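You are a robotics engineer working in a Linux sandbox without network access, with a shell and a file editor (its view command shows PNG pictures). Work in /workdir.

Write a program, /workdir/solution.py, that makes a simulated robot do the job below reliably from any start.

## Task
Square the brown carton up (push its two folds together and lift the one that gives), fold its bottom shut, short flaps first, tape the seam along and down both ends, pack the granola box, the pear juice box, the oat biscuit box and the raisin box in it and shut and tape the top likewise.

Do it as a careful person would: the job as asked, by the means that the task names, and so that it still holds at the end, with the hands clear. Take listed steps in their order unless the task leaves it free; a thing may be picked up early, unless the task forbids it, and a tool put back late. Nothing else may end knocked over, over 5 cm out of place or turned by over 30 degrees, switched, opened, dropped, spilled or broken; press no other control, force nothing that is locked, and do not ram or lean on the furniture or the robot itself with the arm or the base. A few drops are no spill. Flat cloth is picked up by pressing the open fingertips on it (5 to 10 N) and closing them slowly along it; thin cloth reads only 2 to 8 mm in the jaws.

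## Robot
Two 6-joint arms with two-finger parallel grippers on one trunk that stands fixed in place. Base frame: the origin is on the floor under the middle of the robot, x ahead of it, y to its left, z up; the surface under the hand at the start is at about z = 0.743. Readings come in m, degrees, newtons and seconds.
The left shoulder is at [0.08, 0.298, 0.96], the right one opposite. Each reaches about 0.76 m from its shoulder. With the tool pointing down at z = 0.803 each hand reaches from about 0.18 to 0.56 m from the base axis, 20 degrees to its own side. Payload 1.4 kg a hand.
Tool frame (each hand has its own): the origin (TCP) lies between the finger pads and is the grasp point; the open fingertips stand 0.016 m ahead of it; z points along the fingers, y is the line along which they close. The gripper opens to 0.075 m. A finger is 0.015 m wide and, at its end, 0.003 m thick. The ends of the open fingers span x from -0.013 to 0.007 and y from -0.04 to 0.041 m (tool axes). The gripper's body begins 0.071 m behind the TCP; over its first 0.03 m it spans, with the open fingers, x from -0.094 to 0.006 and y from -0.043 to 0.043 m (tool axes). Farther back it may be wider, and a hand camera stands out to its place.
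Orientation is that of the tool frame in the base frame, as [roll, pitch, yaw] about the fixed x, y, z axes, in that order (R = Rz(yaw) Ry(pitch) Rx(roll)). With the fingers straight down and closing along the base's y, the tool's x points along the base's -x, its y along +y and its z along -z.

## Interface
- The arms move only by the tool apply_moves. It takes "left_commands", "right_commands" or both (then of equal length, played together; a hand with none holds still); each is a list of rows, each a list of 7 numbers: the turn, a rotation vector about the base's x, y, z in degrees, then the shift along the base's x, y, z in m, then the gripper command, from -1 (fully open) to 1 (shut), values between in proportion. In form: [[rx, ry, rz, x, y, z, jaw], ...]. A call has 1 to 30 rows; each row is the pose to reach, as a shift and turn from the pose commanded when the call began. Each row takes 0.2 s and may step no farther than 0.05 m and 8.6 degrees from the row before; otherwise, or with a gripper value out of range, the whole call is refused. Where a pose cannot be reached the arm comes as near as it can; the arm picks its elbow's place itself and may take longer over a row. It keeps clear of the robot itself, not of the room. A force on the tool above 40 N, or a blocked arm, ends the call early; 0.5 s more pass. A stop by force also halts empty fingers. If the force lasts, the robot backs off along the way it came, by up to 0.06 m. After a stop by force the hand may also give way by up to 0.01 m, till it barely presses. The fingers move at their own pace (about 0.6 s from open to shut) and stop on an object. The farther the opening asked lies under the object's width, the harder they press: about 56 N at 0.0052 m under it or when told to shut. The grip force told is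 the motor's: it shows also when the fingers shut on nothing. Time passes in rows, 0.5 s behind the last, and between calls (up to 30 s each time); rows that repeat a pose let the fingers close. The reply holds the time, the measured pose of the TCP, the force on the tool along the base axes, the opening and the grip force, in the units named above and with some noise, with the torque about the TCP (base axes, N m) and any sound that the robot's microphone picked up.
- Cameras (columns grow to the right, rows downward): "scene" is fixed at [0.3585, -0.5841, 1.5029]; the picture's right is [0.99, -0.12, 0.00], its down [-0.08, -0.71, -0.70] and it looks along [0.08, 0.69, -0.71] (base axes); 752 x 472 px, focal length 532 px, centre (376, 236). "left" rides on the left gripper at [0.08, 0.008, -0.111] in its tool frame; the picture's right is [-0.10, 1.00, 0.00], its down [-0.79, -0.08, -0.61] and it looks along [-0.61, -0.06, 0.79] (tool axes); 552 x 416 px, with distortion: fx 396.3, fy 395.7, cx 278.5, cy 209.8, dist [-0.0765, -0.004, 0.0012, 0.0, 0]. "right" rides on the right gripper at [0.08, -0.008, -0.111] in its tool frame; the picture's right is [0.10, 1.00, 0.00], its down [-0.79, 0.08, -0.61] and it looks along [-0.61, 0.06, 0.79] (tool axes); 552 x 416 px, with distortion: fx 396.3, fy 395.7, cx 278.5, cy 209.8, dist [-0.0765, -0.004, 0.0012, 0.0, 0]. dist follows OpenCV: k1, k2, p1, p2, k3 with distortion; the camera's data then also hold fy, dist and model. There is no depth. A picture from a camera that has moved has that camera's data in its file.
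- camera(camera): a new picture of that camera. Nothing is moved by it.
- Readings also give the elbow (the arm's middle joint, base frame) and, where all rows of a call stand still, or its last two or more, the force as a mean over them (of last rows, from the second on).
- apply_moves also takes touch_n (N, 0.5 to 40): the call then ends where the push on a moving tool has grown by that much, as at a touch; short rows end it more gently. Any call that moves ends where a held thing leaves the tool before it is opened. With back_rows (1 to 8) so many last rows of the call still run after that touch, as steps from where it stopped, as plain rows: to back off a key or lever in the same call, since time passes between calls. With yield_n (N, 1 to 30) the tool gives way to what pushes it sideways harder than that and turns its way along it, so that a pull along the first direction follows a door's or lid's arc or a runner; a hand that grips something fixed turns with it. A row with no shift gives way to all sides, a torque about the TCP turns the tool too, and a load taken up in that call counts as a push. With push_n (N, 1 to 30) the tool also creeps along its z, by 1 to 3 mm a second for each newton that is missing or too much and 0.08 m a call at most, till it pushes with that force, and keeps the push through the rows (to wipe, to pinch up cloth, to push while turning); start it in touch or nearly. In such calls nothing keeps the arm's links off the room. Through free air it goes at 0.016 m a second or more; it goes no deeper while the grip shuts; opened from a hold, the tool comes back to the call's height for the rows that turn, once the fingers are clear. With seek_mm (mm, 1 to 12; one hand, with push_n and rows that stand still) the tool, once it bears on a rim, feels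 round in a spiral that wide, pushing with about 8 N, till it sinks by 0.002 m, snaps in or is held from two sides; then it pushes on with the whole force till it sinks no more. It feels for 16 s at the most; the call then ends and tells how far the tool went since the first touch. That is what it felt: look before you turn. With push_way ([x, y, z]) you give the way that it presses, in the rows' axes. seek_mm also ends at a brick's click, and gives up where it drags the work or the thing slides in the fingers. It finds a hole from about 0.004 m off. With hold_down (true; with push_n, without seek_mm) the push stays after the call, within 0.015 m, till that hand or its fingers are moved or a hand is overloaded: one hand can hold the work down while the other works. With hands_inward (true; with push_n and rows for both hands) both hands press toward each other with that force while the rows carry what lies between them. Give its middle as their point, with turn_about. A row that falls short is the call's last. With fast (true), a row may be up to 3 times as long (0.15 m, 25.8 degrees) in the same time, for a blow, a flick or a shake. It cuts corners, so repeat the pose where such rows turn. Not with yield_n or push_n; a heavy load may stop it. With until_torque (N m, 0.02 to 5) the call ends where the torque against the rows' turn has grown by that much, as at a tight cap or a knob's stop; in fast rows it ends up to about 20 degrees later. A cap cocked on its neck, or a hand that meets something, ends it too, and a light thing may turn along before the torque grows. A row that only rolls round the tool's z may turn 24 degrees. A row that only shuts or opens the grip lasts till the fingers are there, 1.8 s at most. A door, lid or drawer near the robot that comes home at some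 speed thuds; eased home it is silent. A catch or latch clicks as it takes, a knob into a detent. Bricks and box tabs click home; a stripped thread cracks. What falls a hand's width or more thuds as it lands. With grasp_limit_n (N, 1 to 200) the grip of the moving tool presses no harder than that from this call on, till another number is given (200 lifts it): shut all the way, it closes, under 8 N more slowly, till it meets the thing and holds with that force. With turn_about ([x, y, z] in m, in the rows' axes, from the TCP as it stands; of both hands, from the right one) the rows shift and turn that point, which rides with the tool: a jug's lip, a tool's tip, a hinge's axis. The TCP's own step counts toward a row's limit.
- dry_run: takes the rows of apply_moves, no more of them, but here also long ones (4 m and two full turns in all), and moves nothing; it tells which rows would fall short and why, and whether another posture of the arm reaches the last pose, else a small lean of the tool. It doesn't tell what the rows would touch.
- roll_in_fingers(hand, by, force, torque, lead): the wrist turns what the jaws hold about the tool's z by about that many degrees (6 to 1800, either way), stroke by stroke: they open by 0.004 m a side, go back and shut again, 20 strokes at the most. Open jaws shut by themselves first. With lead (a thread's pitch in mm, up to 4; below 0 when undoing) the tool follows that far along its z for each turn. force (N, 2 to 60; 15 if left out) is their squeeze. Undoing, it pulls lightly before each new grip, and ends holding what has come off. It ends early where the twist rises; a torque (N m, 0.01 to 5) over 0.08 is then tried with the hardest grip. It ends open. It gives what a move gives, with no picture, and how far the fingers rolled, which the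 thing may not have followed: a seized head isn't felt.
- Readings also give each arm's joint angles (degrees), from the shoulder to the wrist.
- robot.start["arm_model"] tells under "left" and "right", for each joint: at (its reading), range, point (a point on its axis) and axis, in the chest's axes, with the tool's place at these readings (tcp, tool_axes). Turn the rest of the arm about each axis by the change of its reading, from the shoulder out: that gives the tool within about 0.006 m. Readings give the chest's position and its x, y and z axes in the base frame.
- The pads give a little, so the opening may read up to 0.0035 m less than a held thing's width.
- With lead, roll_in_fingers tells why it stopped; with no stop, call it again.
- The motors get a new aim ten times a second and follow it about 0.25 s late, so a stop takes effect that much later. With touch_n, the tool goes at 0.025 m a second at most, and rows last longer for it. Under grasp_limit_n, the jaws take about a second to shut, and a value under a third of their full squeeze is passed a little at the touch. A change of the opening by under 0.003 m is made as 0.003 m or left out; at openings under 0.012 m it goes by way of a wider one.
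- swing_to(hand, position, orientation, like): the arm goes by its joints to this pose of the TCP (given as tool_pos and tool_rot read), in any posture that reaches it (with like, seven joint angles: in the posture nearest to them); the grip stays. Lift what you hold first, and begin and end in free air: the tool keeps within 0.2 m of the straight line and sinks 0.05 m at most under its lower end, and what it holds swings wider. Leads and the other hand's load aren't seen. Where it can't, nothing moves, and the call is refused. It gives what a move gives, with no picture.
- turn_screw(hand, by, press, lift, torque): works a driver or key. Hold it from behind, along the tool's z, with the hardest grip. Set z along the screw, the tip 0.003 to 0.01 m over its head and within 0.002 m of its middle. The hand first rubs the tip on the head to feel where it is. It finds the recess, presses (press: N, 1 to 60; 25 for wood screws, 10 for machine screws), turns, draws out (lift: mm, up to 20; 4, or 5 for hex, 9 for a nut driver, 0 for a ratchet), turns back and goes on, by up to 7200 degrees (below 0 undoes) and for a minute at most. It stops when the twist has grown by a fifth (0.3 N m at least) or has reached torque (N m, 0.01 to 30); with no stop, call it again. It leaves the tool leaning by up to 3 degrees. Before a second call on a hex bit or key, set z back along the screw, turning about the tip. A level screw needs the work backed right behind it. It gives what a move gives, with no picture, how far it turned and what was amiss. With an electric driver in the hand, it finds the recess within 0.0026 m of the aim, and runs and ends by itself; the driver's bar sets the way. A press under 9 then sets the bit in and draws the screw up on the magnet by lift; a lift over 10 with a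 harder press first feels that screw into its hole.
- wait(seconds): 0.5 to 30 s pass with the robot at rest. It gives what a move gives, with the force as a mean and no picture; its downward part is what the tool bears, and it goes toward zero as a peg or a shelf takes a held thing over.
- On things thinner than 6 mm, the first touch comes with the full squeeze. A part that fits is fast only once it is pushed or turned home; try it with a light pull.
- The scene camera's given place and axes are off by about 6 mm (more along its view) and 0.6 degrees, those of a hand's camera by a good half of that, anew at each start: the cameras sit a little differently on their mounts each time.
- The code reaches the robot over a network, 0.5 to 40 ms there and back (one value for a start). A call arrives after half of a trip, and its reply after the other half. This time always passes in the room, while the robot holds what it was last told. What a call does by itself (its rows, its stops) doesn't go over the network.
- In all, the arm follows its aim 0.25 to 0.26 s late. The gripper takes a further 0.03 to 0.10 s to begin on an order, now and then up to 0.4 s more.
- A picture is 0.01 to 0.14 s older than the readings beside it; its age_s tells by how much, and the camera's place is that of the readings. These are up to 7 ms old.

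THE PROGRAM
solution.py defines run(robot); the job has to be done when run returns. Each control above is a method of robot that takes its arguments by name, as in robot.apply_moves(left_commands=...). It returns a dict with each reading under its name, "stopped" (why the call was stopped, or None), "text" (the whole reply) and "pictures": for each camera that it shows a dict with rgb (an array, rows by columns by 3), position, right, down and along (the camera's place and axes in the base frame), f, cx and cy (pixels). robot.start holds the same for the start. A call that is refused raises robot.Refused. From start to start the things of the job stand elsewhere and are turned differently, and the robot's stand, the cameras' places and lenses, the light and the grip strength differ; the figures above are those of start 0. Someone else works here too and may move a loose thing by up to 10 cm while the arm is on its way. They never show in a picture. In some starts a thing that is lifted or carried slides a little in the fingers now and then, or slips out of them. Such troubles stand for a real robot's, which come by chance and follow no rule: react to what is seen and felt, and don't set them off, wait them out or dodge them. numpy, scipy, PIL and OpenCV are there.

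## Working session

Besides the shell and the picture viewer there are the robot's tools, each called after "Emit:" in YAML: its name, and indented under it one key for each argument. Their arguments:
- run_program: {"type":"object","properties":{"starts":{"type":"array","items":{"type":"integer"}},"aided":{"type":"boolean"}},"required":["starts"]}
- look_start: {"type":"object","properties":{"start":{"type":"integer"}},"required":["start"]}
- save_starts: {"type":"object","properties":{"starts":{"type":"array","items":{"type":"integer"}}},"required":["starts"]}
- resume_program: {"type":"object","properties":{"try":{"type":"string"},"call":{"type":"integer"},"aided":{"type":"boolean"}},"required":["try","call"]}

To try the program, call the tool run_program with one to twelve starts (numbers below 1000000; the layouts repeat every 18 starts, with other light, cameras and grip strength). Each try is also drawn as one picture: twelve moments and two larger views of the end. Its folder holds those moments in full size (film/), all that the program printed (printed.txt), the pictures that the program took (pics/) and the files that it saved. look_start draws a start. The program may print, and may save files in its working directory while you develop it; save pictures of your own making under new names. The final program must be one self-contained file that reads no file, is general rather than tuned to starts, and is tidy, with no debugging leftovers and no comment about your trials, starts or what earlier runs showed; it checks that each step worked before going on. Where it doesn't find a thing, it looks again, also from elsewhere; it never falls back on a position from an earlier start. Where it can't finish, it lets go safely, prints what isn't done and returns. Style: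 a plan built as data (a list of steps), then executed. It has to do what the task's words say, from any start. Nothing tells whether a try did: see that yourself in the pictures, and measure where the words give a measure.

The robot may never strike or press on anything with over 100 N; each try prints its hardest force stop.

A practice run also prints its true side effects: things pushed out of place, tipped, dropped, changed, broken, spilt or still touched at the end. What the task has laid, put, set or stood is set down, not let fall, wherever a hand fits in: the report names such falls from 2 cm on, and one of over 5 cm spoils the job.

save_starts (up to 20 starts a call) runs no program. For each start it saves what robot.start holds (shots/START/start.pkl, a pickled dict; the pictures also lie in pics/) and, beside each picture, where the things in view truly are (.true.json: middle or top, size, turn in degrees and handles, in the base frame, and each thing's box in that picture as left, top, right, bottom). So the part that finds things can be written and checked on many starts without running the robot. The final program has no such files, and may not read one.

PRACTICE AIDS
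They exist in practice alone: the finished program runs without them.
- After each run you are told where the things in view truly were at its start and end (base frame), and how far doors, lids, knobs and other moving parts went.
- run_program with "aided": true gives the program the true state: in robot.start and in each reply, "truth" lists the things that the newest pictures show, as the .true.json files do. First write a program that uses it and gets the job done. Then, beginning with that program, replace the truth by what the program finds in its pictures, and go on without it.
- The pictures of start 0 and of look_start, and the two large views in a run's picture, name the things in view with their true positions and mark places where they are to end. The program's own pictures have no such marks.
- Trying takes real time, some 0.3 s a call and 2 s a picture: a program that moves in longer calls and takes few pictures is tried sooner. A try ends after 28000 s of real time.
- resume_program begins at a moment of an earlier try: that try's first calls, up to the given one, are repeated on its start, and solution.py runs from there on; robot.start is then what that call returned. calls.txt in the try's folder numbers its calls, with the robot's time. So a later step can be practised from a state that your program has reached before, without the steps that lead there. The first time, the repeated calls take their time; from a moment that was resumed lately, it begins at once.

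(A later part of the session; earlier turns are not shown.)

```bash
cd /workdir && cat src/a_geometry.py src/b_arm.py
```

```text
import contextlib
import copy
import functools
import itertools
import math
import re
from dataclasses import dataclass, field, replace

import cv2
import numpy as np
from scipy import linalg, optimize
from scipy.spatial.transform import Rotation


class Failed(Exception):
    """A step did not work."""


# ---------------------------------------------------------------- geometry
# Lengths are in metres, angles in degrees. Most functions also take whole arrays of candidates.

def vec(*values):
    return np.stack(np.broadcast_arrays(*values), axis=-1).astype(float)


ZERO, EX, EY, UP = vec(0, 0, 0), vec(1, 0, 0), vec(0, 1, 0), vec(0, 0, 1)
LEVEL = EX + EY


def norm(v):
    return np.linalg.norm(v, axis=-1)


def unit(v):
    return v / np.linalg.norm(v, axis=-1, keepdims=True)


def sin(degrees):
    return np.sin(np.radians(degrees))


def cos(degrees):
    return np.cos(np.radians(degrees))


def angle_of(x, y):
    return np.degrees(np.arctan2(y, x))


def heading(v):
    return angle_of(v[..., 0], v[..., 1])


def direction(degrees):
    return vec(cos(degrees), sin(degrees), 0)


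def wrap(degrees, period=360):
    return (degrees + period / 2) % period - period / 2


def about_axis(i, degrees):
    c, s, j, k = cos(degrees), sin(degrees), (i + 1) % 3, (i + 2) % 3
    R = np.zeros(np.shape(c) + (3, 3))
    R[..., i, i], R[..., j, j], R[..., k, k], R[..., k, j], R[..., j, k] = 1, c, c, s, -s
    return R


def Rx(degrees):
    return about_axis(0, degrees)


def Ry(degrees):
    return about_axis(1, degrees)


def Rz(degrees):
    return about_axis(2, degrees)


def slant(azimuth, dip, roll=0):
    """The axes of a tool that points along an azimuth and dips below the horizon."""
    return Rz(azimuth) @ Ry(90 + dip) @ Rz(roll)


def turned(R, v):
    return (R @ v[..., None])[..., 0]


def from_rotvec(degrees):
    return Rotation.from_rotvec(degrees, degrees=True).as_matrix()


def to_rotvec(R):
    return Rotation.from_matrix(R).as_rotvec(degrees=True)


def combinations(*choices):
    """One flat array for each list of choices, together covering all combinations."""
    return [axis.ravel().astype(float) for axis in np.meshgrid(*choices)]


@dataclass
class Block:
    """A cuboid: its middle, its axes and its edge lengths."""
    centre: np.ndarray
    R: np.ndarray
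    size: np.ndarray
    touchable: bool = False       # whether the fingers are meant to come right up to it

    def distance(self, points):
        d = np.abs((points - self.centre) @ self.R) - self.size / 2
        return norm(np.maximum(d, 0)) + np.minimum(d.max(axis=-1), 0)


def distance_to(blocks, points):
    return np.min([block.distance(points) for block in blocks], axis=0, initial=1.0)


# ---------------------------------------------------------------- the arms

SIDE = {'left': 1.0, 'right': -1.0}
OTHER = {'left': 'right', 'right': 'left'}
ARM_BASE = {hand: vec(0.06, 0.3 * side, 0.96) for hand, side in SIDE.items()}
UPPER_ARM, FOREARM, FOREARM_BEND, WRIST = 0.264, 0.2523, 13.76, 0.074
WRIST_TO_TCP = vec(0.044, 0, 0.1665)
Q_MIN, Q_MAX = vec(-148, -88, 20, -88, -88, -118), vec(173, 118, 175, 88, 88, 118)
SWEEP = vec(8, 7, 6, 4, 3, 2) / 1000               # about how far the hand goes per degree of a joint
STIFFNESS = vec(80, 80, 80, 10, 10, 10)            # N m per radian
FULL_OPENING = 0.075
TIP = vec(-0.003, 0, 0.016)                        # between the fingertips, in the tool frame
CAMERA = vec(0.08, 0, -0.111)
TRUNK = Block(vec(-0.05, 0, 0.766), np.eye(3), vec(0.422, 0.866, 0.222))


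def joint_places(hand, q):
    """Shoulder, elbow, both wrist joints and the tool's axes for joint angles q."""
    azimuth, lift, bend, flex, yaw, roll = np.moveaxis(q, -1, 0)
    pitch = lift + bend + flex
    pitches = vec(90, lift, lift + bend - FOREARM_BEND, pitch)[..., None]
    links = (sin(pitches) * direction(azimuth)[..., None, :] + cos(pitches) * UP)
    places = ARM_BASE[hand] + np.cumsum(links * [[0.02], [UPPER_ARM], [FOREARM], [WRIST]], axis=-2)
    return *np.moveaxis(places, -2, 0), Rz(azimuth) @ Ry(pitch) @ Rx(yaw) @ Rz(roll)


def forward(hand, q):
    *_, knuckle, R = joint_places(hand, q)
    return knuckle + R @ WRIST_TO_TCP, R


def inverse(hand, p, R):
    """Joint angles for a tool pose, and how many degrees they stay inside their range."""
    c = p - R @ WRIST_TO_TCP - ARM_BASE[hand]
    azimuth = heading(c)
    M = Rz(-azimuth) @ R
    yaw = -np.degrees(np.arcsin(np.clip(M[..., 1, 2], -1, 1)))
    pitch = (angle_of(M[..., 2, 2], M[..., 0, 2]) + 30) % 360 - 30
    out, up = norm(c * LEVEL) - 0.02 - WRIST * sin(pitch), c[..., 2] - WRIST * cos(pitch)
    span = np.hypot(out, up)
    bend = np.degrees(np.arccos(np.clip((span ** 2 - UPPER_ARM ** 2 - FOREARM ** 2) / (2 * UPPER_ARM * FOREARM), -1, 1)))
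    shoulder = angle_of(up, out) - angle_of(UPPER_ARM + FOREARM * cos(bend), FOREARM * sin(bend))
    elbow = bend + FOREARM_BEND
    q = vec(azimuth, shoulder, elbow, pitch - shoulder - elbow, yaw, angle_of(M[..., 1, 1], M[..., 1, 0]))
    return q, np.minimum(np.minimum(q - Q_MIN, Q_MAX - q).min(axis=-1), (UPPER_ARM + FOREARM - span) * 600)


def lean_for(hand, q, force, point):
    """How far the soft joints must be aimed past q to exert a force at a point of the tool."""
    shoulder, elbow, wrist, knuckle, R = joint_places(hand, q)
    at = knuckle + R @ (WRIST_TO_TCP + point)
    across = Rz(q[0])[:, 1]
    axes = np.array([UP, across, across, across, R @ Rz(-q[5])[:, 0], R[:, 2]])
    places = np.array([ARM_BASE[hand], shoulder, elbow, wrist, knuckle, knuckle])
    return np.degrees(np.cross(axes, at - places) @ force / STIFFNESS)


def friction(q):
    """The degrees by which each joint trails; the shoulder trails more as the arm reaches out."""
    return vec(0.35, 0.88 + 0.95 * sin(q[1]), 0.95, 0.75, 0.6, 0.5)


def hand_balls(opening):
    """Balls that cover the hand and its camera: x, y, z in the tool frame, radius, and leeway for touching."""
    half = opening / 2
    paired = np.array([(-0.003, half + 0.001, 0.009, 0.007, 0.03), (-0.010, half + 0.003, -0.012, 0.012, 0.014),
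                       (-0.020, 0.7 * half + 0.008, -0.038, 0.020, 0.007),
                       (-0.016, 0.021, -0.082, 0.024, 0), (-0.071, 0.021, -0.086, 0.024, 0)])
    single = [(-0.044, 0, -0.125, 0.036, 0), (0.082, 0, -0.122, 0.027, 0), (0.03, 0, -0.13, 0.014, 0)]
    return np.vstack([paired, paired * (1, -1, 1, 1, 1), single])


@dataclass
class Aim:
    """Where a point of the tool is to be, how the tool is turned and what force it exerts there."""
    p: np.ndarray
    R: np.ndarray
    force: np.ndarray = field(default_factory=ZERO.copy)
    point: np.ndarray = field(default_factory=TIP.copy)

    @property
    def tcp(self):
        return self.p - self.R @ self.point

    def __getitem__(self, index):
        return replace(self, p=self.p[index] if self.p.ndim > 1 else self.p,
                       R=self.R[index] if self.R.ndim > 2 else self.R)

    def shifted(self, by, force=ZERO):
        return replace(self, p=self.p + by, force=force)

    def toward(self, goal, share):
        start = self.tcp + self.R @ goal.point
        return Aim(start + (goal.p - start) * share, from_rotvec(to_rotvec(goal.R @ self.R.T) * share) @ self.R,
                   self.force + (goal.force - self.force) * share, goal.point)

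    def rows_to(self, goal, step, turn):
        shift, angle = norm(goal.p - self.tcp - self.R @ goal.point), norm(to_rotvec(goal.R @ self.R.T))
        return max(1, math.ceil(max(shift / step, angle / turn, norm(goal.force - self.force) / 4) - 1e-6))


class Arm:
    """What is known of one arm: its aim, its last command and what it carries."""

    def __init__(self, hand):
        self.hand = hand
        self.opening = FULL_OPENING
        self.twist = np.eye(3)                     # from the tool's axes as read to the real ones
        self.aim = self.q = self.command = self.drag = self.trim = None
        self.weight = self.weight_at = self.load_balls = None
        self.carry()

    def start_from(self, p, R):
        self.command, self.aim = Aim(p, R, point=ZERO), Aim(p, R @ self.twist, point=ZERO)
        self.q = inverse(self.hand, p, R)[0]
        self.drag, self.trim = np.zeros(6), np.zeros(6)

    def carry(self, weight=0.0, weight_at=ZERO, balls=()):
        self.weight, self.weight_at, self.load_balls = weight, weight_at, np.reshape(balls, (-1, 5))

    def balls(self, q, opening=None):
        """Centres, radii and leeways of the balls that cover the hand, its load and, last, the arm's links."""
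        tool = np.vstack([hand_balls(self.opening if opening is None else opening), self.load_balls])
        shoulder, elbow, wrist, knuckle, R = joint_places(self.hand, q)
        motor = knuckle - 0.068 * (R @ Rz(-q[..., 5]))[..., 0]
        links = [motor, knuckle, *(wrist + (elbow - wrist) * k for k in (0, 0.25, 0.5, 0.75, 1)),
                 *(elbow + (shoulder - elbow) * k for k in (0.3, 0.6))]
        on_tool = knuckle[..., None, :] + (tool[:, :3] @ self.twist.T + WRIST_TO_TCP) @ np.swapaxes(R, -1, -2)
        return (np.concatenate([on_tool, np.stack(links, axis=-2)], axis=-2),
                np.r_[tool[:, 3], 0.04, 0.04, 0.045, 0.04, 0.04, 0.052, 0.07, 0.045, 0.045], np.r_[tool[:, 4], np.zeros(9)])

    def joints(self, aim):
        return inverse(self.hand, aim.tcp, aim.R @ self.twist.T)

    def aim_at(self, q):
        p, R = forward(self.hand, q)
        return Aim(p, R @ self.twist, point=ZERO)

    def solve(self, aim):
        """Joint angles for an aim; at the end of the arm's reach the tool may lean a little."""
        def miss(angles):
            got = self.aim_at(angles)
            return np.r_[(got.p + got.R @ aim.point - aim.p) / 0.004, to_rotvec(got.R @ aim.R.T) / 15]

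        q, slack = self.joints(aim)
        if slack < 2:
            low, high = Q_MIN + vec(2, 2, 12, 2, 2, 2), Q_MAX - 2
            q = optimize.least_squares(miss, np.clip(q, low + 0.01, high - 0.01), bounds=(low, high), max_nfev=20).x
            if norm(miss(q)) > 1:
                raise Failed(f'the {self.hand} hand cannot reach {aim.p.round(3)}')
        return q

    def commands(self, path, joints):
        """Poses to command so that the soft, sticky joints follow a path of aims."""
        result = []
        for aim, q, ahead in zip(path, joints, joints[1:] + joints[-1:]):
            self.drag = np.clip(self.drag + 6 * (q - self.q), -friction(q), friction(q))
            self.aim, self.q = aim, q
            lean = lean_for(self.hand, q, aim.force, aim.point) + lean_for(self.hand, q, self.weight * UP, self.weight_at)
            lead = (ahead - q) * (0, 0, 0, 0.6, 0.6, 0.6)
            target = np.clip(q + self.drag + self.trim + lean + lead, Q_MIN + 1, Q_MAX - 1)
            result.append(Aim(*forward(self.hand, target), point=ZERO))
        return result


class Robot:
    """Moves both arms along lines, with forces, and round obstacles."""

    def __init__(self, api):
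        self.api = api
        self.reply = api.start
        self.heard = ''
        self.random = np.random.default_rng(0)
        self.arms = {hand: Arm(hand) for hand in SIDE}
        for hand, arm in self.arms.items():
            arm.start_from(*self.reading(hand))

    def reading(self, hand):
        R = Rotation.from_euler('xyz', self.reply[hand + '_tool_rot'], degrees=True).as_matrix()
        return vec(*self.reply[hand + '_tool_pos']), R

    def place(self, hand):
        """Where the aimed point of a tool has got to."""
        (p, R), arm = self.reading(hand), self.arms[hand]
        return p + R @ arm.twist @ arm.aim.point

    def aim(self, hand):
        return self.arms[hand].aim

    def opening(self, hand):
        return self.reply[hand + '_opening']

    def picture(self, camera):
        return self.api.camera(camera=camera)['pictures'][camera]

    def play(self, paths, rest=1, **options):
        """Follow one aim a row with each hand in paths."""
        count = max(map(len, paths.values())) + rest
        paths = {hand: path + path[-1:] * (count - len(path)) for hand, path in paths.items()}
        joints = {hand: [self.arms[hand].solve(aim) for aim in path] for hand, path in paths.items()}
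        marks = {hand: [self.arms[hand].command] + self.arms[hand].commands(paths[hand], joints[hand]) for hand in paths}
        rows = {hand: [] for hand in paths}
        for i in range(count):
            parts = max(m[i].rows_to(m[i + 1], 0.048, 8.4) for m in marks.values())
            for hand, m in marks.items():
                rows[hand] += [m[i].toward(m[i + 1], (k + 1) / parts) for k in range(parts)]
        for first in range(0, max(map(len, rows.values())), 30):
            self.send({hand: rows[hand][first:first + 30] for hand in rows}, options)

    def send(self, rows, options):
        """One call to the robot; raises Failed where it stops, or falls short by more than a little."""
        call = {}
        for hand, poses in rows.items():
            origin, jaw = self.arms[hand].command, 1 - 2 * self.arms[hand].opening / FULL_OPENING
            call[hand + '_commands'] = [np.r_[to_rotvec(pose.R @ origin.R.T), pose.p - origin.p, jaw].tolist() for pose in poses]
        self.reply = self.api.apply_moves(**call, **options)
        text, stopped = self.reply['text'], self.reply['stopped']
        self.heard += ''.join(line for line in text.splitlines() if 'heard' in line)
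        if stopped or any(float(length) > 0.012 for length in re.findall(r'short by ([\d.]+) m', text)):
            for hand, arm in self.arms.items():
                arm.start_from(*self.stay(hand))
            raise Failed(f'the arms stopped short: {stopped or "a pose was out of reach"}')
        for hand, poses in rows.items():
            self.arms[hand].command = Aim(*self.stay(hand), point=ZERO) if f'{hand} hand out of reach' in text else poses[-1]

    def stay(self, hand):
        """Make a hand's measured pose the commanded one, and give it."""
        pose = self.reading(hand)
        with contextlib.suppress(self.api.Refused):
            self.reply = self.api.swing_to(hand=hand, position=self.reply[hand + '_tool_pos'], orientation=self.reply[hand + '_tool_rot'])
        return pose

    def move(self, step=0.035, turn=7.0, rest=1, **routes):
        """Go on straight lines through one aim or a list of aims per hand; the hands keep in step."""
        routes = {hand: [self.aim(hand)] + (r if isinstance(r, list) else [r]) for hand, r in routes.items()}
        legs = max(map(len, routes.values()))
        routes = {hand: r + r[-1:] * (legs - len(r)) for hand, r in routes.items()}
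        paths = {hand: [] for hand in routes}
        for i in range(legs - 1):
            count = max(r[i].rows_to(r[i + 1], step, turn) for r in routes.values())
            for hand, r in routes.items():
                paths[hand] += [r[i].toward(r[i + 1], (k + 1) / count) for k in range(count)]
        self.play(paths, rest)

    def follow(self, stages, **pace):
        """Move through a list of stages, each with one aim per hand."""
        self.move(**pace, **{hand: [stage[hand] for stage in stages] for hand in stages[0]})

    def grip(self, limit=200, **openings):
        for hand, opening in openings.items():
            self.arms[hand].opening = opening
        self.play({hand: [self.aim(hand)] for hand in openings}, rest=3, grasp_limit_n=limit)

    def wait(self, seconds):
        self.reply = self.api.wait(seconds=seconds)

    def stiffen(self, *hands, gain=0.6):
        """From now on, make up for part of what the joints miss of their aim."""
        for hand in hands:
            arm, most = self.arms[hand], vec(2, 2, 2, 6, 6, 3)
            miss = arm.q - inverse(hand, *self.reading(hand))[0]
            arm.trim = np.clip(arm.trim + gain * miss * (miss * arm.drag > 0), -most, most)
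            arm.drag = np.clip(arm.drag + 4 * miss, -friction(arm.q), friction(arm.q))

    def relax(self, *hands):
        for hand in hands:
            self.arms[hand].trim = np.zeros(6)

    def settle(self, *hands):
        """Bring tools that hang in free air right to their aims."""
        self.stiffen(*hands, gain=0.9)
        self.play({hand: [self.aim(hand)] for hand in hands})

    def apart(self, left, right):
        """The least distance between the arms, for joint angles of both."""
        (a, a_radii, _), (b, b_radii, _) = self.arms['left'].balls(left), self.arms['right'].balls(right)
        return np.min(norm(a[..., None, :] - b[..., None, :, :]) - b_radii - a_radii[:, None], axis=(-1, -2))

    def room(self, hand, q, obstacles, other=None, opening=None, touching=False):
        """An arm's least distance from the obstacles, the robot's body and the other arm at angles `other`."""
        centres, radii, leeway = self.arms[hand].balls(q, opening)
        foot = Block(ARM_BASE[hand] - 0.03 * UP, np.eye(3), vec(0.13, 0.13, 0.16))
        gaps = [block.distance(centres) - radii + leeway * (touching and block.touchable) for block in [TRUNK, *obstacles]]
        gap = np.minimum(np.min(gaps, axis=(0, -1)), (foot.distance(centres) - radii)[..., :-6].min(axis=-1))
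        return gap if other is None else np.minimum(gap, self.apart(**{hand: q, OTHER[hand]: other}) - 0.01)

    def comfort(self, hand, stages, opening=None):
        """How much room and reach candidates have to spare; a stage is (aims, obstacles[, the other arm's angles])."""
        solved = [self.arms[hand].joints(stage[0]) for stage in stages]
        spare = np.atleast_1d(0.002 * np.min(np.broadcast_arrays(*[slack for _, slack in solved]), axis=0))
        for (q, _), (_, *around) in zip(solved, stages):
            fit = spare > 0
            q = np.broadcast_to(q, (len(spare), 6))[fit]
            spare[fit] = np.minimum(spare[fit], self.room(hand, q, *around, opening=opening, touching=True))
        return spare

    def route(self, hand, goal, obstacles, other, clearance=0.025):
        """Joint angles that lead to the goal with room to spare, by way of up to two corners."""
        start = self.arms[hand].q
        at_start, at_goal = self.room(hand, np.array([start, goal]), obstacles, other) - 0.003

        def clear(a, b):
            q = np.linspace(a, b, int(norm((b - a) * SWEEP) / 0.015) + 2)
            needed = np.minimum(at_start + 0.1 * norm((q - start) * SWEEP), at_goal + 0.1 * norm((q - goal) * SWEEP))
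            return np.all(self.room(hand, q, obstacles, other) >= np.minimum(needed, clearance))

        if clear(start, goal):
            return [start, goal]
        scatter = self.random.normal(0, (0.6, 0.6, 0.7, 1, 1, 1), (1200, 6)) * np.linspace(8, 70, 1200)[:, None]
        corners = np.clip(start + (goal - start) * self.random.uniform(size=(1200, 1)) + scatter,
                          Q_MIN + (50, 30, 18, 4, 4, 4), Q_MAX - (80, 20, 14, 4, 4, 4))
        from_start, from_goal = [], [goal]
        for q in corners[self.room(hand, corners, obstacles, other) > clearance]:
            if clear(start, q):
                from_start.append(q)
                for corner in from_goal[:8]:
                    if clear(q, corner):
                        return [start, q, corner, goal]
            elif clear(q, goal):
                from_goal.append(q)
                for corner in from_start[:8]:
                    if clear(corner, q):
                        return [start, corner, q, goal]
        raise Failed(f'the {hand} arm finds no free way')

    def travel(self, obstacles, opening=None, pace=1.0, **goals):
        """Go to aims through free air: both hands at once where they stay apart, else in the order given."""
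        ends, ways = {hand: arm.q for hand, arm in self.arms.items()}, {}
        for hand, goal in goals.items():
            arm = self.arms[hand]
            final = arm.opening if opening is None else opening
            arm.opening, ends[hand] = max(arm.opening, final), arm.solve(goal)
            corners = self.route(hand, ends[hand], obstacles, ends[OTHER[hand]])
            arm.opening = final
            counts = np.ceil(np.max(np.abs(np.diff(corners, axis=0)) / (5, 6, 7, 7, 7, 8), axis=1) / pace).astype(int)
            ways[hand] = np.vstack([np.linspace(a, b, n, endpoint=False) for a, b, n in zip(corners, corners[1:], counts)]
                                   + [ends[hand]])
        self.relax(*goals)
        rows = np.arange(max(map(len, ways.values())))
        at_once = len(ways) < 2 or self.apart(**{h: q[np.minimum(rows, len(q) - 1)] for h, q in ways.items()}).min() > 0.04
        paths = {hand: [self.arms[hand].aim_at(q) for q in way[1:-1]] + [goals[hand]] for hand, way in ways.items()}
        for group in [paths] if at_once else [{hand: path} for hand, path in paths.items()]:
            self.play(group)
```

```bash
cd /workdir && cat src/e_carton.py src/f_bench.py
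```

```text
# ---------------------------------------------------------------- the carton

WALLS = {'near': 180, 'far': 0, 'left': 90, 'right': -90}       # where each wall faces, in the carton's axes
LONG_FLAPS = ('near', 'far')
FOLDED_FLAT = -88.0


@dataclass
class Carton:
    """The carton's own x runs across it, y along its seam and z toward the end that is being closed."""
    place: np.ndarray             # on the table, under the middle of its body
    yaw: float = 0.0              # 0 with the seam running from the robot's right to its left
    tip: float = -90.0            # 0 with that end up, -90 with it toward the robot, -180 with it down
    skew: float = FOLDED_FLAT     # 0 when it is square
    based: bool = False           # whether the other end is taped shut
    flaps: dict = field(default_factory=lambda: dict.fromkeys(WALLS, 0.0))     # 0 open, 90 shut

    @property
    def flat(self):
        return self.skew < -80

    @property
    def R(self):
        return Rz(self.yaw) @ Ry(self.tip)

    @property
    def centre(self):
        below = HEIGHT / 2 + (CARD / 2 if self.based and self.tip >= -90 else FLAP)
        across = WIDTH / 2 * cos(self.skew) + CARD / 2
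        return self.place + UP * (below * abs(cos(self.tip)) + across * abs(sin(self.tip)))

    def at(self, x, y, z):
        return self.centre + turned(self.R, vec(x, y, z))

    def moved(self, by):
        return replace(self, place=self.place + by)

    def folded(self, **angles):
        return replace(self, flaps={**self.flaps, **angles})

    def shut(self):
        return self.folded(**dict.fromkeys(WALLS, 90.0))

    def toward(self, goal, shift, turn):
        return replace(self, place=self.place + (goal.place - self.place) * shift,
                       yaw=self.yaw + (goal.yaw - self.yaw) * turn, tip=self.tip + (goal.tip - self.tip) * turn)

    def wall(self, name):
        """In the carton's axes: a wall's middle, its normal, half its breadth, and the way to its upper crease."""
        if name in LONG_FLAPS:
            side = cos(WALLS[name])
            return side * WIDTH / 2 * Rz(self.skew)[:, 0], side * EX, LENGTH / 2 * EY, HEIGHT / 2 * UP
        along, out, _ = Rz(self.skew).T
        return SIDE[name] * LENGTH / 2 * EY, SIDE[name] * out, WIDTH / 2 * along, (HEIGHT / 2 - CARD) * UP

    def on_flap(self, name, angle, radius, along=0.0):
        """A point on the outside of a flap that stands at an angle, and the flap's normal."""
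        middle, out, half, up = self.wall(name)
        normal = out * cos(angle) + UP * sin(angle)
        local = middle + up + unit(half) * along + (UP * cos(angle) - out * sin(angle)) * radius + normal * CARD / 2
        return self.centre + self.R @ local, self.R @ normal

    def panels(self):
        """For each wall: itself, its flap at the end being closed, and its other flap."""
        parts = []
        for name, angle in self.flaps.items():
            middle, out, half, up = self.wall(name)
            crease = half - 0.003 * unit(half)
            parts += [panel(middle - half - up, 2 * half, 2 * up),
                      panel(middle - crease + up, 2 * crease, FLAP * (UP * cos(angle) - out * sin(angle))),
                      panel(middle - crease - up, 2 * crease, -FLAP * (out if self.based else UP))]
        return self.centre + np.array(parts) @ self.R.T

    def blocks(self, solid=True):
        if self.flat:
            return [replace(Thing(FLAT, self.place, self.yaw - 90).blocks()[0], touchable=True)]
        blocks = [Block(self.centre, self.R, vec(WIDTH * cos(self.skew), LENGTH, HEIGHT), True)] if solid else []
        for a, b, c, d in self.panels():
            x, y = unit(b - a), unit(d - a)
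            blocks.append(Block((a + c) / 2, np.array([x, y, np.cross(x, y)]).T, vec(norm(b - a), norm(d - a), CARD), True))
        return blocks

    def half_extent(self):
        """Half the size of its footprint, across and along the seam."""
        across = HEIGHT / 2 + FLAP if self.tip == -90 else WIDTH / 2
        return vec(across, LENGTH / 2 + WIDTH / 2 * abs(sin(self.skew)), 0)

    def footprint(self):
        return Block(self.place, Rz(self.yaw), 2 * self.half_extent() + UP)

    def outline(self):
        x, y = combinations(np.linspace(-1, 1, 7), np.linspace(-1, 1, 11))
        return self.place + turned(Rz(self.yaw), vec(x, y, 0) * self.half_extent())

    def fitted(self, views, doubt, view_doubt):
        """The carton moved and folded to where its edges are seen; doubt is for place, yaw, skew and flaps."""
        def changed(x):
            return replace(self, place=self.place + x[:3], yaw=self.yaw + x[3], skew=self.skew + x[4],
                           flaps={name: angle + by for (name, angle), by in zip(self.flaps.items(), x[5:])})

        place, yaw, skew, flaps = doubt
        fit = fit_model(views, lambda x: changed(x).panels(), np.zeros(9), [place, place, 0.002, yaw, skew] + [flaps] * 4,
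                        view_doubt, lambda tones: looks_like('card', tones))
        return changed(fit.values), fit


# ---------------------------------------------------------------- the bench: what is where

NOMINAL_TABLE = 0.74
CAMERAS = ('left', 'right', 'scene')
SURVEY_AZIMUTHS = [(50, 45), (20, 15), (-10, -20), (-35, -55), (-60, -85), (-42, 30)]


class Bench:
    """The robot, its eyes and what they have found."""

    def __init__(self, api):
        self.robot, self.eyes = Robot(api), Eyes()
        self.things, self.table, self.carton, self.gun_home = {}, None, None, None
        self.z = NOMINAL_TABLE
        self.held = {}                             # for a thing in the jaws: the hand and its grasp
        self.packed = {}                           # the boxes in the carton, in the carton's axes

    def imagined(self, *boxes):
        """A copy to try things out on, with no boxes on the table but those given."""
        bench = copy.copy(self)
        bench.robot = copy.copy(self.robot)
        bench.robot.arms = {hand: copy.copy(arm) for hand, arm in self.robot.arms.items()}
        bench.things = {thing.name: thing for thing in (*self.things.values(), *boxes)
                        if thing.name not in BOXES or any(thing is box for box in boxes)}
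        return bench

    def loose_boxes(self):
        return sorted((self.things[name] for name in BOXES if name in self.things),
                      key=lambda box: norm(box.place - ARM_BASE['left']))

    def from_edge(self, points):
        """How far inside the table's outline points lie."""
        return np.min(self.table.size[:2] / 2 - np.abs((points - self.table.centre) @ self.table.R)[..., :2], axis=-1)

    def free_round(self, carton, on_table=True):
        """How far a carton stays from the things on the table and from toppling off it."""
        feet = carton.place + turned(Rz(carton.yaw), direction(np.arange(0, 360, 90)) * vec(0.07, carton.half_extent()[1], 0))
        return min(self.from_edge(feet).min() + 0.01 if on_table else 1.0,
                   distance_to(self.surroundings()[1:], carton.outline() + 0.02 * UP).min())

    def surroundings(self, *without):
        """Blocks for the table and the things on it, apart from the carton."""
        top = Block(vec(0.5, 0, self.z - 0.25), np.eye(3), vec(3, 3, 0.5), touchable=True)
        return [top] + [block for name, thing in self.things.items() if name not in without for block in thing.blocks()]

    def obstacles(self, *without):
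        return self.surroundings(*without) + (self.carton.blocks() if self.carton else [])

    def view(self, camera):
        robot = self.robot
        balls = [np.c_[arm.balls(arm.q)[:2]] for hand, arm in robot.arms.items() if hand != camera]
        opening = robot.opening(camera) if camera in SIDE else 0.0
        return self.eyes.adjust(View(camera, robot.picture(camera), opening, np.vstack(balls)))

    def trust_camera(self, hand, error):
        """A hand's camera is off because the hand is: from now on, aim the hand accordingly."""
        camera_axes = np.array([[-0.10, -0.79, -0.61], [1.0, -0.08, -0.06], [0.0, -0.61, 0.79]])
        mirror = vec(1, SIDE[hand], 1)[:, None] * vec(SIDE[hand], 1, 1)
        self.robot.arms[hand].twist = from_rotvec(camera_axes * mirror @ error[:3])

    def lookout(self, hand, target, aside=0.0):
        """A pose high above the table from which a hand's camera sees the target past its fingers."""
        azimuth = heading(target - ARM_BASE[hand]) + aside
        aims = self.robot.arms[hand].aim_at(vec(azimuth, -15, np.arange(72, 114, 3), 85, 0, 0))
        sight = unit(target - aims.p - aims.R @ CAMERA)
        return aims[np.argmax(np.sum(sight * (aims.R @ vec(-0.48, 0, 0.88)), axis=-1))]

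    def resting(self, hand):
        return self.lookout(hand, vec(0.45, 0.45 * SIDE[hand], self.z))

    def facing(self, hand, target, normal):
        """A pose from which a hand's camera sees a surface as squarely as it can."""
        azimuth, dip, roll, distance = combinations(range(-180, 180, 20), range(20, 81, 15), range(-180, 180, 45), (0.22, 0.3))
        sight = slant(azimuth, dip, roll)
        aims = Aim(target - distance[:, None] * sight[..., 2], sight @ Ry(30), point=CAMERA)
        spare = self.robot.comfort(hand, [(aims, self.obstacles(), self.robot.arms[OTHER[hand]].q)], FULL_OPENING)
        return aims[np.argmax(np.minimum(spare, 0.055) - 0.03 * np.maximum(sight[..., 2] @ normal, -0.7) - np.abs(roll) / 30000)]

    def tour(self, obstacles):
        """Pictures of the whole table, each time from slightly different places."""
        robot, views, aside = self.robot, [], self.robot.random.uniform(-5, 5)
        for azimuths in SURVEY_AZIMUTHS:
            robot.travel(obstacles, 0.0, **{hand: robot.arms[hand].aim_at(vec(azimuth + aside, -8, 103, 85, 0, 0))
                                            for hand, azimuth in zip(SIDE, azimuths)})
            views += [self.view(hand) for hand in SIDE] + [self.view('scene') for _ in range(azimuths[1] in (45, -85))]
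        return views

    def survey(self):
        """Look the whole table over, and learn how the cameras and the hands are off."""
        self.eyes = Eyes()
        things, self.table = self.eyes.survey(self.tour(self.obstacles()), self.z)
        missing = [name for name in (FLAT, GUN, *BOXES) if name not in things]
        if missing:
            raise Failed(f'not found: {", ".join(missing)}')
        flat = things.pop(FLAT)
        self.things, self.z, self.gun_home = things, flat.place[2], things[GUN]
        self.carton = Carton(flat.place, wrap(flat.yaw + 90))
        for hand in SIDE:
            self.trust_camera(hand, self.eyes.error[hand])

    def fit_carton(self, views, guess, doubt):
        if not guess.flat:
            return guess.fitted(views, doubt, self.eyes.doubt(views))
        (flat,), fit = self.eyes.fit_things(views, [Thing(FLAT, guess.place, guess.yaw - 90)], doubt[:2])
        return replace(guess, place=flat.place, yaw=flat.yaw + 90), fit

    def glance(self, doubt, guesses=None, flaps=()):
        """Find the carton in pictures taken from where the hands are; the flaps named may stand at any angle."""
        def best(*attempts):
            results.extend(self.fit_carton(views, *attempt) for attempt in attempts)
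            return max(results, key=lambda result: result[1].evidence * result[1].support)

        views, results = [self.view(camera) for camera in CAMERAS], []
        guesses = guesses or [self.carton]
        carton, fit = best(*((guess, doubt) for guess in guesses))
        if fit.support < (0.6 if carton.flat else 0.45):
            carton, fit = best(*((replace(guesses[0], place=guesses[0].place + vec(x, y, 0), yaw=guesses[0].yaw + turn),
                                  (0.025, 10, *doubt[2:]))
                                 for x, y, turn in itertools.product((-0.07, 0, 0.07), (-0.07, 0, 0.07), (-20, 0, 20))))
        for name in flaps:
            carton, fit = best(*((carton.folded(**{name: angle}), (0.004, 1, 1, 5)) for angle in np.arange(-15.0, 91, 15)))
        if fit.support < 0.38:
            raise Failed('the carton does not look as expected')
        self.carton = replace(carton, place=carton.place * LEVEL + self.z * UP)
        for view, error in zip(views, fit.errors):
            view.correct(error)
        return views, fit

    def look(self, doubt=(0.02, 6, 2, 6), guesses=None, flaps=()):
        """Draw both hands back and find the carton."""
        self.robot.travel(self.obstacles(), FULL_OPENING, **{hand: self.lookout(hand, self.carton.centre) for hand in SIDE})
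        return self.glance(doubt, guesses, flaps)

    def spot(self, name, views):
        """Whether a thing is found in some pictures."""
        known = self.things[name]
        for view in views:
            view.ignore(self.carton.panels()[:0 if self.carton.flat else None])
        thing = self.eyes.locate(views, name, self.z, known)
        if thing:
            self.things[name] = Thing(name, thing.place * LEVEL + self.z * UP,
                                      known.yaw + wrap(thing.yaw - known.yaw, 360 if name == GUN else 180))
        print('   spot', name, errs_of(self))
        return thing is not None

    def search(self, name):
        """Look for a thing all over the table."""
        if not self.spot(name, self.tour(self.obstacles(name))):
            raise Failed(f'the {name} is not found')

    def find(self, name, hand):
        """Find a thing from where a hand is; where it is not in sight, search for it."""
        if not self.spot(name, [self.view(hand), self.view('scene')]):
            self.search(name)
            raise Failed(f'the {name} was not where it had been')
        return self.things[name]
```

```bash
cd /workdir && cat src/i_fold.py src/y_plan.py
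```

```text
# ---------------------------------------------------------------- folding the flaps

TAPING_PLACE = (0.45, -0.15, 48)


def against_flap(carton, name, tool, angle, radius=0.074, force=0.0, gap=0.0):
    """A tool's aim on a flap that stands at an angle; the tool's own p shifts it along the crease."""
    spot, normal = carton.on_flap(name, angle, radius)
    return tool.shifted(spot + (0.002 + gap) * normal, -force * normal)


def fold_against(bench, hand, name, tool, brace):
    """Fold a flap, pushing harder where it sticks, while the other hand takes up the push at the aim `brace`."""
    robot, carton, other = bench.robot, bench.carton, OTHER[hand]
    crease, outward = carton.on_flap(name, 0, 0)
    angle, radius, force, slid = carton.flaps[name], 0.069, 4.5, ZERO
    for _ in range(15):
        aim = against_flap(carton, name, tool, angle + 10 + angle / 12, radius, force)
        robot.move(step=0.008, **{hand: aim.shifted(slid, aim.force), other: replace(brace, force=brace.force - aim.force * LEVEL)})
        slid = ((robot.place(other) - brace.p) @ outward) * outward
        tip = robot.place(hand) - crease - slid
        gained = angle_of(tip[2], -tip @ outward) - angle
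        angle, force = angle + gained, np.clip(force + (8 - gained) / 4, 4, 11)
        radius = np.clip(radius + 0.7 * (0.071 - math.hypot(tip[2], tip @ outward)), 0.054, 0.08)
        peek(bench, 'scene', 'left'); tips(bench, angle, force, radius * 1000)
        if angle > 56:
            bench.carton = carton.moved(slid).folded(**{name: 50.0})
            return bench.carton
    raise Failed(f'the {name} flap does not fold')


def crease_pinch(bench, carton, name):
    """The room to spare, the hand, and its aims for bending a short flap by a pinch: before, at each angle, and after."""
    lean, along = combinations(range(0, 61, 10), (-0.03, -0.01, 0.01, 0.03))
    options = []
    for hand in SIDE:
        tests = []
        for angle, radius in ((0, 0.115), (0, 0.073), (12, 0.073), (25, 0.073), (38, 0.073), (50, 0.073), (25, 0.115)):
            spot, normal = carton.on_flap(name, angle, radius)
            aims = Aim(spot - CARD / 2 * normal + along[:, None] * carton.R[:, 0],
                       carton.R @ Rx(SIDE[name] * angle) @ Ry(180 - lean), point=ZERO)
            tests.append((aims, bench.surroundings() + carton.folded(**{name: 90.0}).blocks()))
        spare = bench.robot.comfort(hand, tests, 0.03)
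        merit = np.minimum(spare, ENOUGH) - np.abs(along) / 20 - lean / 30000
        options.append((merit.max(), spare[merit.argmax()], hand, [aims[merit.argmax()] for aims, _ in tests]))
    return max(options, key=lambda option: option[0])[1:]


def astride(carton, hand, roll=20):
    """An open hand astride the near long flap, so that its inner finger meets a short flap."""
    side = SIDE[hand]
    return Aim(-0.033 * carton.R[:, 0], carton.R @ slant(-68 * side, 27, -roll * side),
               point=vec(-0.003, side * (FULL_OPENING / 2 + 0.002), 0.014))


def against_short_flaps(carton, roll, *where, **how):
    return {hand: against_flap(carton, hand, astride(carton, hand, roll), *where, **how) for hand in SIDE}


def room_for_short_flaps(bench, carton):
    stages = [against_short_flaps(carton, *mark) for mark in ((20, 0, 0.074, 0, 0.04), (20, 0, 0, 0, 0.012), (20, 80), (28, 54, 0.057),
                                                             (35, 108, 0.05), (85, 114, 0.05), (85, 95, 0.05))]
    stages[-1] = each(stages[-1], lambda aim: aim.shifted(-0.1 * aim.R[:, 2]))
    spare = min(bench.robot.comfort(hand, [(stage[hand], bench.surroundings()) for stage in stages], FULL_OPENING)[0] for hand in SIDE)
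    return spare if spare < 0 else min(spare, *(crease_pinch(bench, carton, name)[0] for name in SIDE))


def break_crease(bench, name):
    """Bend a short flap for the first time. It is pinched, as the push that this takes would shear the carton."""
    robot = bench.robot
    _, hand, (before, *arc, after) = crease_pinch(bench, replace(bench.carton, skew=0.0), name)
    pinch_flap(bench, hand, before, arc[0])
    robot.move(step=0.01, turn=5, rest=10, **{hand: arc[1:]})
    peek(bench, 'scene', hand); tips(bench)
    bench.carton = bench.carton.folded(**{name: 25.0})
    robot.move(rest=0, **{hand: arc[3:1:-1]})
    robot.grip(**{hand: 0.04})
    robot.move(**{hand: after})
    bench.look((0.015, 5, 4, 8), flaps=[name])
    if bench.carton.flaps[name] < 14:
        raise Failed(f'the {name} flap does not bend')


def fold_short_flaps(bench):
    """Fold both short flaps in; then roll the hands, so that the near long flap comes over and keeps them down."""
    bring_carton(bench, (0.43, -0.06, 0), room_for_short_flaps)
    robot = bench.robot
    for name in SIDE:
        if bench.carton.flaps[name] < 14:
            break_crease(bench, name)
    robot.travel(bench.obstacles(), FULL_OPENING, **against_short_flaps(bench.carton, 20, 0, gap=0.04))
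    both = functools.partial(against_short_flaps, bench.carton)
    robot.move(rest=0, **both(20, 0, 0.07, gap=0.012))
    peek(bench, 'scene', 'left')
    robot.follow([both(20 + angle / 7, angle, 0.068 - angle / 6000, min(5, angle / 7 - 2.5)) for angle in range(18, 109, 18)], step=0.01)
    peek(bench, 'scene', 'left'); tips(bench)
    robot.follow([both(roll, angle, 0.049, 7) for roll, angle in ((50, 108), (70, 110), (85, 114))], step=0.01, turn=5)
    robot.grip(left=0.04, right=0.04)
    robot.wait(2.5)
    peek(bench, 'scene', 'left', 'right')
    robot.grip(left=FULL_OPENING, right=FULL_OPENING)
    robot.follow([both(85, 95, 0.05), each(both(85, 95, 0.05), lambda aim: aim.shifted(-0.1 * aim.R[:, 2]))], step=0.012)
    bench.carton = bench.carton.folded(left=86.0, right=86.0, near=28.0)
    bench.look((0.015, 5, 2, 10), flaps=WALLS)
    if min(bench.carton.flaps[hand] for hand in SIDE) < 70:
        raise Failed('the short flaps do not stay down')


def long_flap_tools(bench, carton):
    """The room to spare and each hand's posture: shut left fingertips on the far side, open right ones on the near.

    The upper right finger pushes the near flap down, and the lower one ends up in front of the near wall.
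    """
    swivel, dip, roll = combinations(range(-75, 76, 15), range(15, 66, 10), range(-90, 91, 30))
    aside, steep = combinations(range(-20, 21, 10), (52, 58, 64))
    choices = {'left': (Aim(ZERO, slant(carton.yaw + 180 + swivel, dip, roll)), np.abs(swivel) + np.abs(dip - 35)),
               'right': (Aim(ZERO, slant(carton.yaw + aside, steep, 90), point=TIP + 0.039 * EY), np.abs(aside) + np.abs(steep - 58))}
    tools, least, other = {}, 1.0, None
    for hand, name in (('right', 'near'), ('left', 'far')):
        candidates, awkward = choices[hand]
        tests = [(against_flap(carton, name, candidates, angle, radius),
                  bench.surroundings() + carton.folded(near=angle, far=angle).blocks(), other)
                 for angle, radius in ((0, 0.0 if hand == 'left' else 0.074), (0, 0.074), (50, 0.074), (90, 0.06))]
        spare = bench.robot.comfort(hand, tests, FULL_OPENING * (hand == 'right'))
        best = np.argmax(np.minimum(spare, 1.5 * ENOUGH) - awkward / 30000)
        tools[hand], least, other = candidates[best], min(least, spare[best]), bench.robot.arms[hand].joints(tests[-1][0][best])[0]
    return least, tools


def room_to_close(bench, carton):
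    spare = room_to_tape(bench, carton)
    return spare if spare < 0 else min(spare, long_flap_tools(bench, carton)[0])


def fold_long_flaps(bench):
    """Fold the near long flap, which keeps the short ones out of the way of the far one; then crease both."""
    bring_carton(bench, TAPING_PLACE, room_to_close)
    robot, carton = bench.robot, bench.carton
    tools = long_flap_tools(bench, carton)[1]

    def near(*where, **how):
        return against_flap(bench.carton, 'near', tools['right'], *where, **how)

    def far(*where, **how):
        return against_flap(bench.carton, 'far', tools['left'], *where, **how)

    robot.grip(left=0.0, right=FULL_OPENING)
    robot.travel(bench.obstacles(), left=far(0, 0, gap=0.03), right=near(carton.flaps['near'], gap=0.03))
    robot.move(step=0.012, left=far(0, 0, gap=0.01), right=near(carton.flaps['near'], gap=0.012))
    robot.settle(*SIDE)
    fold_against(bench, 'right', 'near', tools['right'], far(0, 0))
    robot.move(step=0.008, rest=0, right=near(90, 0.056, 10), left=far(0, 0, gap=0.006))
    robot.move(step=0.015, right=near(90, 0.064, 10), left=[far(0, 0.02, gap=0.015), far(carton.flaps['far'], gap=0.012)])
    robot.settle('left')
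    peek(bench, 'scene', 'left'); tips(bench)
    fold_against(bench, 'left', 'far', tools['left'], robot.aim('right'))
    robot.move(step=0.008, rest=15, left=far(90, 0.066, 9), right=near(90, 0.06, 9))
    peek(bench, 'scene', 'left', 'right'); tips(bench)
    robot.relax(*SIDE)
    robot.follow([{'left': far(angle, 0.068), 'right': near(angle, 0.058)} for angle in range(90, 10, -15)])
    bench.carton = bench.carton.folded(left=88.0, right=88.0)
    bench.look((0.015, 5, 2, 8), flaps=LONG_FLAPS)


# ---------------------------------------------------------------- the plan

ATTEMPTS = 5


def back_off(bench, hand):
    """Draw a hand out of whatever it is at, always toward more room."""
    robot = bench.robot
    obstacles = bench.surroundings(*bench.held) + (bench.carton.blocks(solid=False) if bench.carton else [])
    aims = [robot.aim(hand).shifted(ZERO)]
    ways = unit(vec(*combinations((-1, 0, 1), (-1, 0, 1), (0.1, 1))))
    for _ in range(8):
        options = aims[-1].shifted(0.025 * ways)
        spare = robot.comfort(hand, [(options, obstacles, robot.arms[OTHER[hand]].q)])
        best = np.argmax(spare + 0.01 * ways @ (UP - options.R[:, 2]) - (robot.arms[hand].joints(options)[1] < 0))
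        if robot.arms[hand].joints(options[best])[1] < 0:
            break
        aims.append(options[best])
        if spare[best] > 0.055:
            break
    robot.relax(hand)
    robot.move(step=0.012, **{hand: aims})


def recover(bench):
    """After a mishap: draw back, put down what is still held, and find what has moved."""
    for hand in SIDE:
        back_off(bench, hand)
    for name, (hand, grasp) in list(bench.held.items()):
        if sits_in_jaws(bench, hand, name):
            put_down(bench, hand, grasp, bench.things[name])
        else:
            let_go(bench, name)
            bench.search(name)
    if bench.carton:
        bench.look(flaps=() if bench.carton.tip else WALLS)


def look_round(bench):
    bench.survey()


def clear_hands(bench):
    bench.robot.travel(bench.obstacles(), FULL_OPENING, **{hand: bench.resting(hand) for hand in SIDE})


PLAN = [('look the table over', look_round),
        ('square the carton up', square_up),
        ('stand it up, bottom uppermost', stand_up),
        ('fold the short bottom flaps', fold_short_flaps),
        ('fold the long bottom flaps', fold_long_flaps),
        ('tape the bottom', tape_seam),
        ('turn the carton over', turn_over),
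        *(('pack a box', pack_a_box) for _ in BOXES),
        ('fold the short top flaps', fold_short_flaps),
        ('fold the long top flaps', fold_long_flaps),
        ('tape the top', tape_seam),
        ('put the tape gun back', put_gun_back),
        ('draw the hands clear', clear_hands)]


def works(bench, what, action):
    try:
        action(bench)
    except (Failed, bench.robot.api.Refused) as mishap:
        print(f'{what}: {mishap}')
        return False
    return True


def carry_out(bench, what, action):
    for _ in range(ATTEMPTS):
        if works(bench, what, action):
            return True
        if not any(works(bench, 'recover', recover) for _ in range(3)):
            break
    return False


def run(robot):
    bench = Bench(robot)
    for i, step in enumerate(PLAN):
        if not carry_out(bench, *step):
            works(bench, *PLAN[-1])
            print('Not done:', '; '.join(what for what, _ in PLAN[i:-1]))
            return
```

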